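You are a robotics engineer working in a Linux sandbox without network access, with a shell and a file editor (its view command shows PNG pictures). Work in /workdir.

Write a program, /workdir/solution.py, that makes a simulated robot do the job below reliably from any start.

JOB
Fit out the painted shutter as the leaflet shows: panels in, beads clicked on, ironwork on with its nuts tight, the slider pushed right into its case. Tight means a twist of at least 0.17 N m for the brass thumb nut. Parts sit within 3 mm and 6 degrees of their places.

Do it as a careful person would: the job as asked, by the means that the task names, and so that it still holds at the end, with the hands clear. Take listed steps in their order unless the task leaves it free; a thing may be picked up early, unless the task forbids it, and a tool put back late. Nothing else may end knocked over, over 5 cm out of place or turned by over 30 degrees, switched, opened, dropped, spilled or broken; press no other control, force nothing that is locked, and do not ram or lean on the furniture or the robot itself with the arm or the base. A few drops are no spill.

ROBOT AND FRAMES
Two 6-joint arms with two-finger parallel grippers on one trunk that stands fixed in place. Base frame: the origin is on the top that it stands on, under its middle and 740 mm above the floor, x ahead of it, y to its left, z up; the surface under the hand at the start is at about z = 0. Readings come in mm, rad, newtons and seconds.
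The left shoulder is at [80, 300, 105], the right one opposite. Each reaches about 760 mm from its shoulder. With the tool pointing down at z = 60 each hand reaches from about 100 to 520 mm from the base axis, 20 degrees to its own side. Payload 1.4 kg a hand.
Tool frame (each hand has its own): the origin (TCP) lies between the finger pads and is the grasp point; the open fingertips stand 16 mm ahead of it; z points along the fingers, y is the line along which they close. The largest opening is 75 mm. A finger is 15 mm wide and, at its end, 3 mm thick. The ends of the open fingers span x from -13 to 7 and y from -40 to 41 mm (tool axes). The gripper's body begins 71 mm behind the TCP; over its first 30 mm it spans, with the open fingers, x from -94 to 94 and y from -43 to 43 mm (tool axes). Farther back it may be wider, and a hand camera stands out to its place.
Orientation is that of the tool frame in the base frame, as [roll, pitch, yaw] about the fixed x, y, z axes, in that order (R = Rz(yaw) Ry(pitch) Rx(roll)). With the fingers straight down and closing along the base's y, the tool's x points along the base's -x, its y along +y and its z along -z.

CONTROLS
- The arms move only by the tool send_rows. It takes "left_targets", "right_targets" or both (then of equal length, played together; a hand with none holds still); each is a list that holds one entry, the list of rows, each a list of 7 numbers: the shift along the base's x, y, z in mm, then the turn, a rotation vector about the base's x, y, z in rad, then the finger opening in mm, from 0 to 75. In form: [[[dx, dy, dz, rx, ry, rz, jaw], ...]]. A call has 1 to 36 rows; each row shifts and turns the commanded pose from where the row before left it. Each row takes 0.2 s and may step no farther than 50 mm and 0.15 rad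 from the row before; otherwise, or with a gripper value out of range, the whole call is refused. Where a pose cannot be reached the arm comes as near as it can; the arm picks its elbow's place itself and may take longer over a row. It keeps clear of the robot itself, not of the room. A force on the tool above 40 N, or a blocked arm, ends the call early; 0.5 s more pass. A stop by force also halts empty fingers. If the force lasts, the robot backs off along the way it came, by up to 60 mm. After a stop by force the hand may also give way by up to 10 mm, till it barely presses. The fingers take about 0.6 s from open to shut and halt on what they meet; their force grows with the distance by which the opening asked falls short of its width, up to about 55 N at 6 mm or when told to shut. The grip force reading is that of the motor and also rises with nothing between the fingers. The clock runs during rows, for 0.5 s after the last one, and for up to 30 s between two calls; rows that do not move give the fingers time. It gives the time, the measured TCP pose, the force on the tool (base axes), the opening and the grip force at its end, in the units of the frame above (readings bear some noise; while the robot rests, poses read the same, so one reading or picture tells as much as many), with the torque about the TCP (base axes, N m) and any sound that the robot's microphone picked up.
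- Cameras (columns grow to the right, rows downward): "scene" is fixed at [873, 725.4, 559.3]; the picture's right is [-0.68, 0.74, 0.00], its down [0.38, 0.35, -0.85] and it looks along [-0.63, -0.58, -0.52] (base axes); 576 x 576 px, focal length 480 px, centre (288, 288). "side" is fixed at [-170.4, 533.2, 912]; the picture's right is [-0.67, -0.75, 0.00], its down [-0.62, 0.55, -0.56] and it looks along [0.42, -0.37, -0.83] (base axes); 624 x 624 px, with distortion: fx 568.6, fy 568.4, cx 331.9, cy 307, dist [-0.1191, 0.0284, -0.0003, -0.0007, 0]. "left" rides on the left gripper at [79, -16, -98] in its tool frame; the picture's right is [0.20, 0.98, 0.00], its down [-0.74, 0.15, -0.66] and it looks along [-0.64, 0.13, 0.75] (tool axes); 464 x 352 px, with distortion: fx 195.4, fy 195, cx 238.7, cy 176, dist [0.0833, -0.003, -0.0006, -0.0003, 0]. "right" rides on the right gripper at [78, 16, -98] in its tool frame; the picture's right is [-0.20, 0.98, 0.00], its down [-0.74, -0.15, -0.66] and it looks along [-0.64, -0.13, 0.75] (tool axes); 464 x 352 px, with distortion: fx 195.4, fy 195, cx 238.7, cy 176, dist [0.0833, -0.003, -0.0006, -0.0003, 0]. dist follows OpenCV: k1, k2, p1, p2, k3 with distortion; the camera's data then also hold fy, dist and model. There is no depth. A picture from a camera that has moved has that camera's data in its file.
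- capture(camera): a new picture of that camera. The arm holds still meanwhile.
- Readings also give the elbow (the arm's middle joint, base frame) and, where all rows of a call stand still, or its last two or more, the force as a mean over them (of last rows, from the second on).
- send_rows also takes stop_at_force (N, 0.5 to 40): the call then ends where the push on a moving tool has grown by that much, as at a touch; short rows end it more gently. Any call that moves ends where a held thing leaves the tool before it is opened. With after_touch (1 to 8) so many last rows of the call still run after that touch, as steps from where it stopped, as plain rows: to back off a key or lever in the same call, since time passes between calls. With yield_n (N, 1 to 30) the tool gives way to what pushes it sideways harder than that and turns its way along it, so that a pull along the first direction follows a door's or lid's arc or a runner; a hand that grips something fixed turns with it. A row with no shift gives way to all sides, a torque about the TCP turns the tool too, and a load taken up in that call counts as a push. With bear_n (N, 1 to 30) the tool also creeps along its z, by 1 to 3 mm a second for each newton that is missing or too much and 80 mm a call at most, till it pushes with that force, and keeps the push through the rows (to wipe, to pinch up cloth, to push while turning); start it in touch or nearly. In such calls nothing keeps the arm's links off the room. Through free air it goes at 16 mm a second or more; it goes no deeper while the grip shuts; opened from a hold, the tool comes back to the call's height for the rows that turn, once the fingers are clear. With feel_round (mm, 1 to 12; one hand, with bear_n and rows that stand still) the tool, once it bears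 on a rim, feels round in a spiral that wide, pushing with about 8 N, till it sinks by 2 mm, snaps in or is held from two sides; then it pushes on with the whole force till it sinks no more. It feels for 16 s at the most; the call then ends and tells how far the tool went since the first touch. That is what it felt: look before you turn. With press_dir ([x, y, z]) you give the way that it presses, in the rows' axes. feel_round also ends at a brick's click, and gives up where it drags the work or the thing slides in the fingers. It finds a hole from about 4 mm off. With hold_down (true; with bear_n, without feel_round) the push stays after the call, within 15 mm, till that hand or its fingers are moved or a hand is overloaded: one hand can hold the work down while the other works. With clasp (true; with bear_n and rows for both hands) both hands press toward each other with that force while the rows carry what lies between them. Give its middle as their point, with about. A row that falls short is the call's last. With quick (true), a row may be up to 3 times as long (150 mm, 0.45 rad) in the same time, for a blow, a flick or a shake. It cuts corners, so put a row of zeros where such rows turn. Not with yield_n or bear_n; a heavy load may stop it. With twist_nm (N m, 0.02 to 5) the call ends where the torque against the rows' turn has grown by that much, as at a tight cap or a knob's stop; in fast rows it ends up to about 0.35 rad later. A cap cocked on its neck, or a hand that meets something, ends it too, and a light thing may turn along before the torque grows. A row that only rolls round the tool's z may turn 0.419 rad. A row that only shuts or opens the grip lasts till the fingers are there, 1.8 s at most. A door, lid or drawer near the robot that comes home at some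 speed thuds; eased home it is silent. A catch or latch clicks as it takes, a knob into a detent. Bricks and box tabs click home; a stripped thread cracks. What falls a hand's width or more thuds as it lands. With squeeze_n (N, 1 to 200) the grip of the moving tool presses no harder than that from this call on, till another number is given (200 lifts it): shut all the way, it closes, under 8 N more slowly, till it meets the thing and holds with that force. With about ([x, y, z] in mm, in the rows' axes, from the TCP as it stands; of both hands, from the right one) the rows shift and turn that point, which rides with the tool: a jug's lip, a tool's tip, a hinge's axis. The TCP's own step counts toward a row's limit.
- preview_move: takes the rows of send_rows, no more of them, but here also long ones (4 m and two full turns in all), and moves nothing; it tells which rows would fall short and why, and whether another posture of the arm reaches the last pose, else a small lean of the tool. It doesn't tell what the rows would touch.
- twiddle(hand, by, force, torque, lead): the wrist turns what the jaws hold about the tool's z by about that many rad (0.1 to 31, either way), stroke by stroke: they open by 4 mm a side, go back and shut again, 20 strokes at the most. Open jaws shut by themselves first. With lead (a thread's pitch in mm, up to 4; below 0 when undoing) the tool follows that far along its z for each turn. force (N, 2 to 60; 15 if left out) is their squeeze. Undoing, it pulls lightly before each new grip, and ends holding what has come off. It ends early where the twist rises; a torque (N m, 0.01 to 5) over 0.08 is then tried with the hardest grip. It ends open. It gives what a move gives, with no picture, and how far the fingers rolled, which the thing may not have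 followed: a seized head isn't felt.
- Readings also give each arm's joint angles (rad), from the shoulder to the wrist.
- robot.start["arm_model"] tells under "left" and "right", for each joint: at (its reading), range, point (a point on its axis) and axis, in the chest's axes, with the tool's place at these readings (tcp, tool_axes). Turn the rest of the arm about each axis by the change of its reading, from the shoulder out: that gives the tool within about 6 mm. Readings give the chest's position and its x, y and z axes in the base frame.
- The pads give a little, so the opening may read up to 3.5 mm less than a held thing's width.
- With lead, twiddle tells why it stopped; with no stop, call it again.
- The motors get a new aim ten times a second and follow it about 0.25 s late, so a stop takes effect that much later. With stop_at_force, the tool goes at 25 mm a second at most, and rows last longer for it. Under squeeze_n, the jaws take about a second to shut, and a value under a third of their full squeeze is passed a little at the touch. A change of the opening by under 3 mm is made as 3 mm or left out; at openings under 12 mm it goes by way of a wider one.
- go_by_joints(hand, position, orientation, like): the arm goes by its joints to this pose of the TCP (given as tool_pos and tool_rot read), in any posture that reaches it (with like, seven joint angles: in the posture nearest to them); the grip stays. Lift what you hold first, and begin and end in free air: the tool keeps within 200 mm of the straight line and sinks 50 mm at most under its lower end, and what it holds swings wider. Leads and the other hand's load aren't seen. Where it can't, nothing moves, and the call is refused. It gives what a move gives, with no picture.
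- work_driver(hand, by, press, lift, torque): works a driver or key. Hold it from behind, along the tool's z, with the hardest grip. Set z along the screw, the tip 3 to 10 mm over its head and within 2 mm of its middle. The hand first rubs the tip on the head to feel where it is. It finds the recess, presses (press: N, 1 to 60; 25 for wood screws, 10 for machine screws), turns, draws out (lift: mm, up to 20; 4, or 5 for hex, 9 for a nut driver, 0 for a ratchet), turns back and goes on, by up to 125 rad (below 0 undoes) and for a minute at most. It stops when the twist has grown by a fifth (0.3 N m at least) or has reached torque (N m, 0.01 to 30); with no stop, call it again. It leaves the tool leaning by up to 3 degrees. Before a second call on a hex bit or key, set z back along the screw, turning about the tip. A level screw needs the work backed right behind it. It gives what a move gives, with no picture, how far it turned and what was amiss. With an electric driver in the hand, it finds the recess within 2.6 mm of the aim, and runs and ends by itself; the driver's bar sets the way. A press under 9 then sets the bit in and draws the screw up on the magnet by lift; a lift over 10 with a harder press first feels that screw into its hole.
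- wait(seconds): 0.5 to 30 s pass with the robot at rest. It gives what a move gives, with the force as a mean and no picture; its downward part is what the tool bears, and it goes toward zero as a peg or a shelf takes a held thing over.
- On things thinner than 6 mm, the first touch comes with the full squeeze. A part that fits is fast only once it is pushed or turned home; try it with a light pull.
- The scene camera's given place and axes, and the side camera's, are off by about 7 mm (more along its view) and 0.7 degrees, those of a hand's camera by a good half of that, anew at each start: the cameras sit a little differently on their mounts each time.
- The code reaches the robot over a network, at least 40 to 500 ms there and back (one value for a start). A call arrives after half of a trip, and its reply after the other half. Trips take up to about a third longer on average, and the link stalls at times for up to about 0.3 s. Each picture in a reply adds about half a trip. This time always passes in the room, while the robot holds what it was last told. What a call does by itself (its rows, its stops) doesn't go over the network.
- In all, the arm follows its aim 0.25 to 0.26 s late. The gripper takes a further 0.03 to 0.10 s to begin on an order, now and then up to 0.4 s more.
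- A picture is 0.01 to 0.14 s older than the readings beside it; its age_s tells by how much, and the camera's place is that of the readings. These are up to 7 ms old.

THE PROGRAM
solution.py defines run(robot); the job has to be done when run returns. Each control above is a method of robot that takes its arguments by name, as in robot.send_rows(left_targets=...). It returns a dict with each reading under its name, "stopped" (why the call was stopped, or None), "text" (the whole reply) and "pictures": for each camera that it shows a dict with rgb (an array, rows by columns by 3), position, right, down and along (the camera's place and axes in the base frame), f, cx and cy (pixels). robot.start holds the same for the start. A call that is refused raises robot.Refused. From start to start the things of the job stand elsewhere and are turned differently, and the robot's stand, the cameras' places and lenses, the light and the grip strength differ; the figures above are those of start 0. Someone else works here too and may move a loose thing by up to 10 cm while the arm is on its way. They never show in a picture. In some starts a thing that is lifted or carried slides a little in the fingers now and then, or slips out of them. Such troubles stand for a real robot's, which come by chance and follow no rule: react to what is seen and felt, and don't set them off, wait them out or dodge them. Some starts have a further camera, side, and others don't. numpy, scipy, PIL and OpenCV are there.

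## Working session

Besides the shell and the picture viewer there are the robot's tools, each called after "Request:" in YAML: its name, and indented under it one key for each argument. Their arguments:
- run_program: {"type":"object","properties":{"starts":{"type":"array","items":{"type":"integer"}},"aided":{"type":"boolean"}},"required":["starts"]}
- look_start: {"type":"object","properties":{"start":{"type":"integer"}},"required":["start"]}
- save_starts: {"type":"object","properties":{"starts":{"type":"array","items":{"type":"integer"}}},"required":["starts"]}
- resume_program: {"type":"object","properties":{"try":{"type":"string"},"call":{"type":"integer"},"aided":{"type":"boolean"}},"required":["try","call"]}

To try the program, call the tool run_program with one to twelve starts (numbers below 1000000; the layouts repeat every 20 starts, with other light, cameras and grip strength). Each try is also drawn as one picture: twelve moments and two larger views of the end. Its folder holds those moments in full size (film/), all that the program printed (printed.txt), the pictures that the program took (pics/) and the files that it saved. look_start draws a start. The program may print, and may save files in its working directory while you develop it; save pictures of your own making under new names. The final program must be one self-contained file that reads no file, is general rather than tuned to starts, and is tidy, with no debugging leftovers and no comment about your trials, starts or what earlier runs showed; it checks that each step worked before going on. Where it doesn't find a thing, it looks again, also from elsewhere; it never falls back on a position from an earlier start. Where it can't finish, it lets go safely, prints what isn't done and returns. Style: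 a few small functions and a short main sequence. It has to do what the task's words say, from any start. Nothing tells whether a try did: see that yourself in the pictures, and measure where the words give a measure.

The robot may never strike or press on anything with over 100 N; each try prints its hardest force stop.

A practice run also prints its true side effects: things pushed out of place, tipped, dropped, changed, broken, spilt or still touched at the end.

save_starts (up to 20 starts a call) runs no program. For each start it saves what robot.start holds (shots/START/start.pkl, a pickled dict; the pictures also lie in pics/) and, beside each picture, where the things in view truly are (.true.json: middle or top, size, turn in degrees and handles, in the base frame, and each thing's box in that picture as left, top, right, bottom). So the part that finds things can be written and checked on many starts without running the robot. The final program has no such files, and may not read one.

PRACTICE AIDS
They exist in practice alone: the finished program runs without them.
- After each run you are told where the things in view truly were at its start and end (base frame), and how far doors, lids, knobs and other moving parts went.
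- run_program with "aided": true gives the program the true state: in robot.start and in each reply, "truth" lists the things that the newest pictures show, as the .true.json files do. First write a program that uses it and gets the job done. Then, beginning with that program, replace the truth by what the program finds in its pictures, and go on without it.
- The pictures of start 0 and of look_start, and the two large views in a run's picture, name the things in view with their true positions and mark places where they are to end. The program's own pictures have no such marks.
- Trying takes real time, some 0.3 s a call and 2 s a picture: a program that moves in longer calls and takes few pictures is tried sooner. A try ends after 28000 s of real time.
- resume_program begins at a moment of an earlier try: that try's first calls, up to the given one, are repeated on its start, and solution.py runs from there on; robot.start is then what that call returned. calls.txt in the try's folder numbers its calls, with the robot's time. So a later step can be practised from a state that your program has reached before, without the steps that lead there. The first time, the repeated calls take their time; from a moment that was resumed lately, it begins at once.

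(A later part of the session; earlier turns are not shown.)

View /workdir/v/last.png

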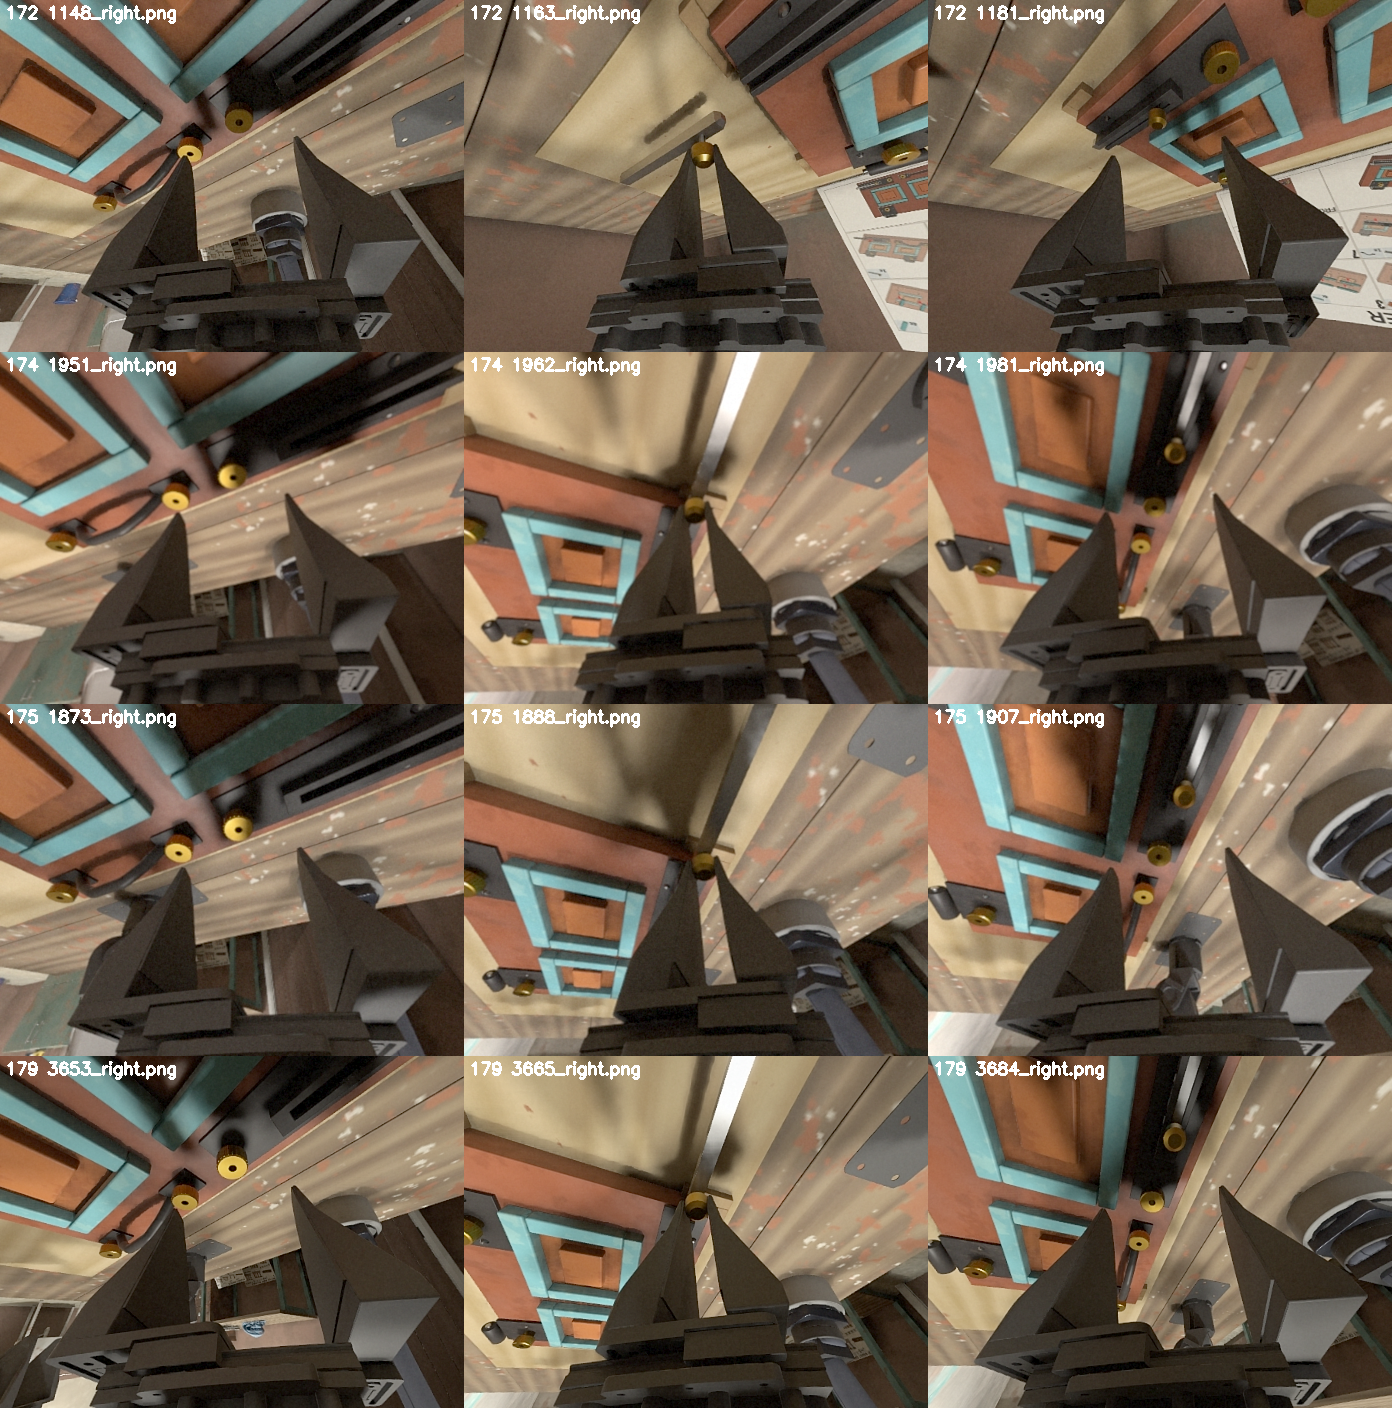

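View /workdir/v/s1.png

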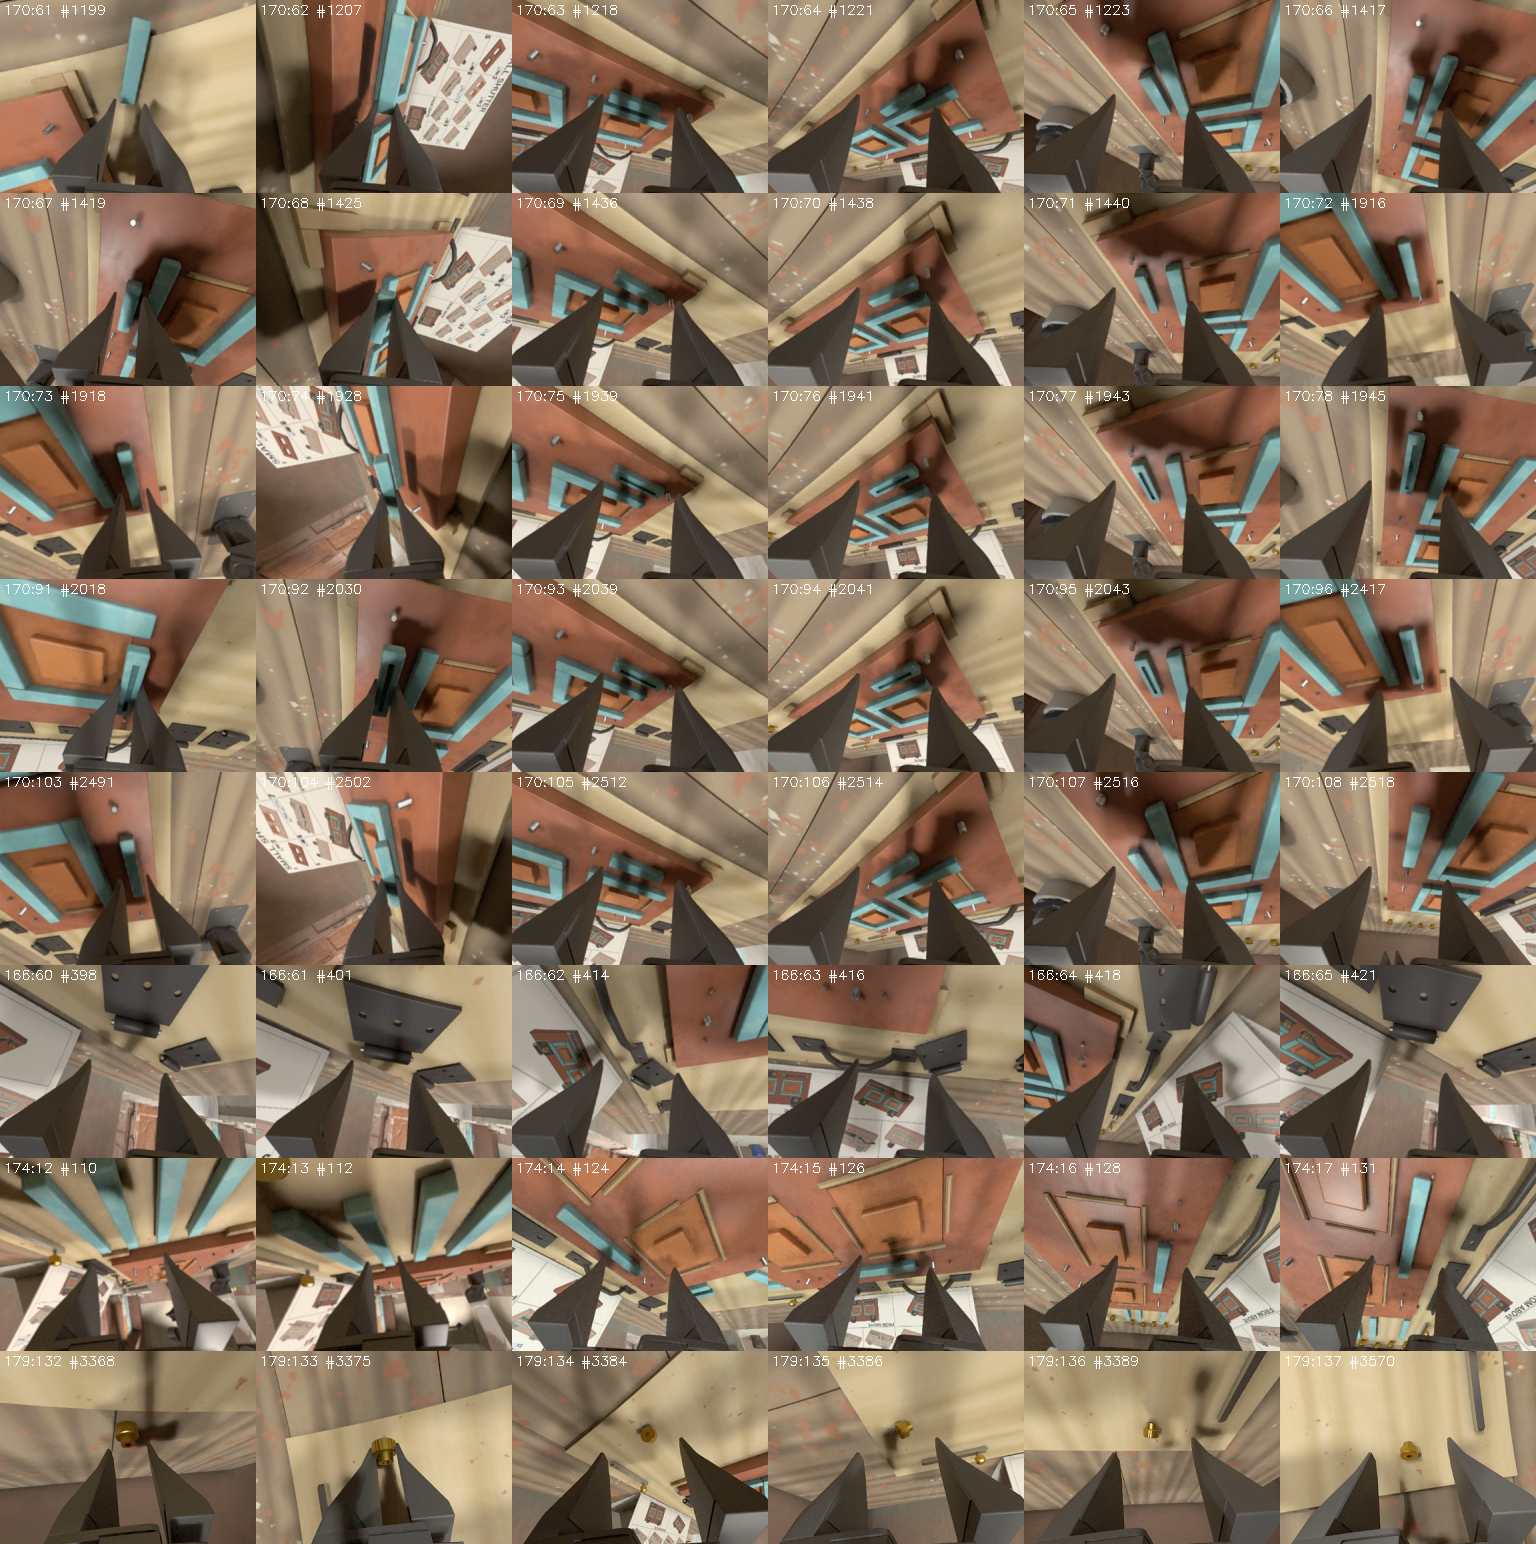

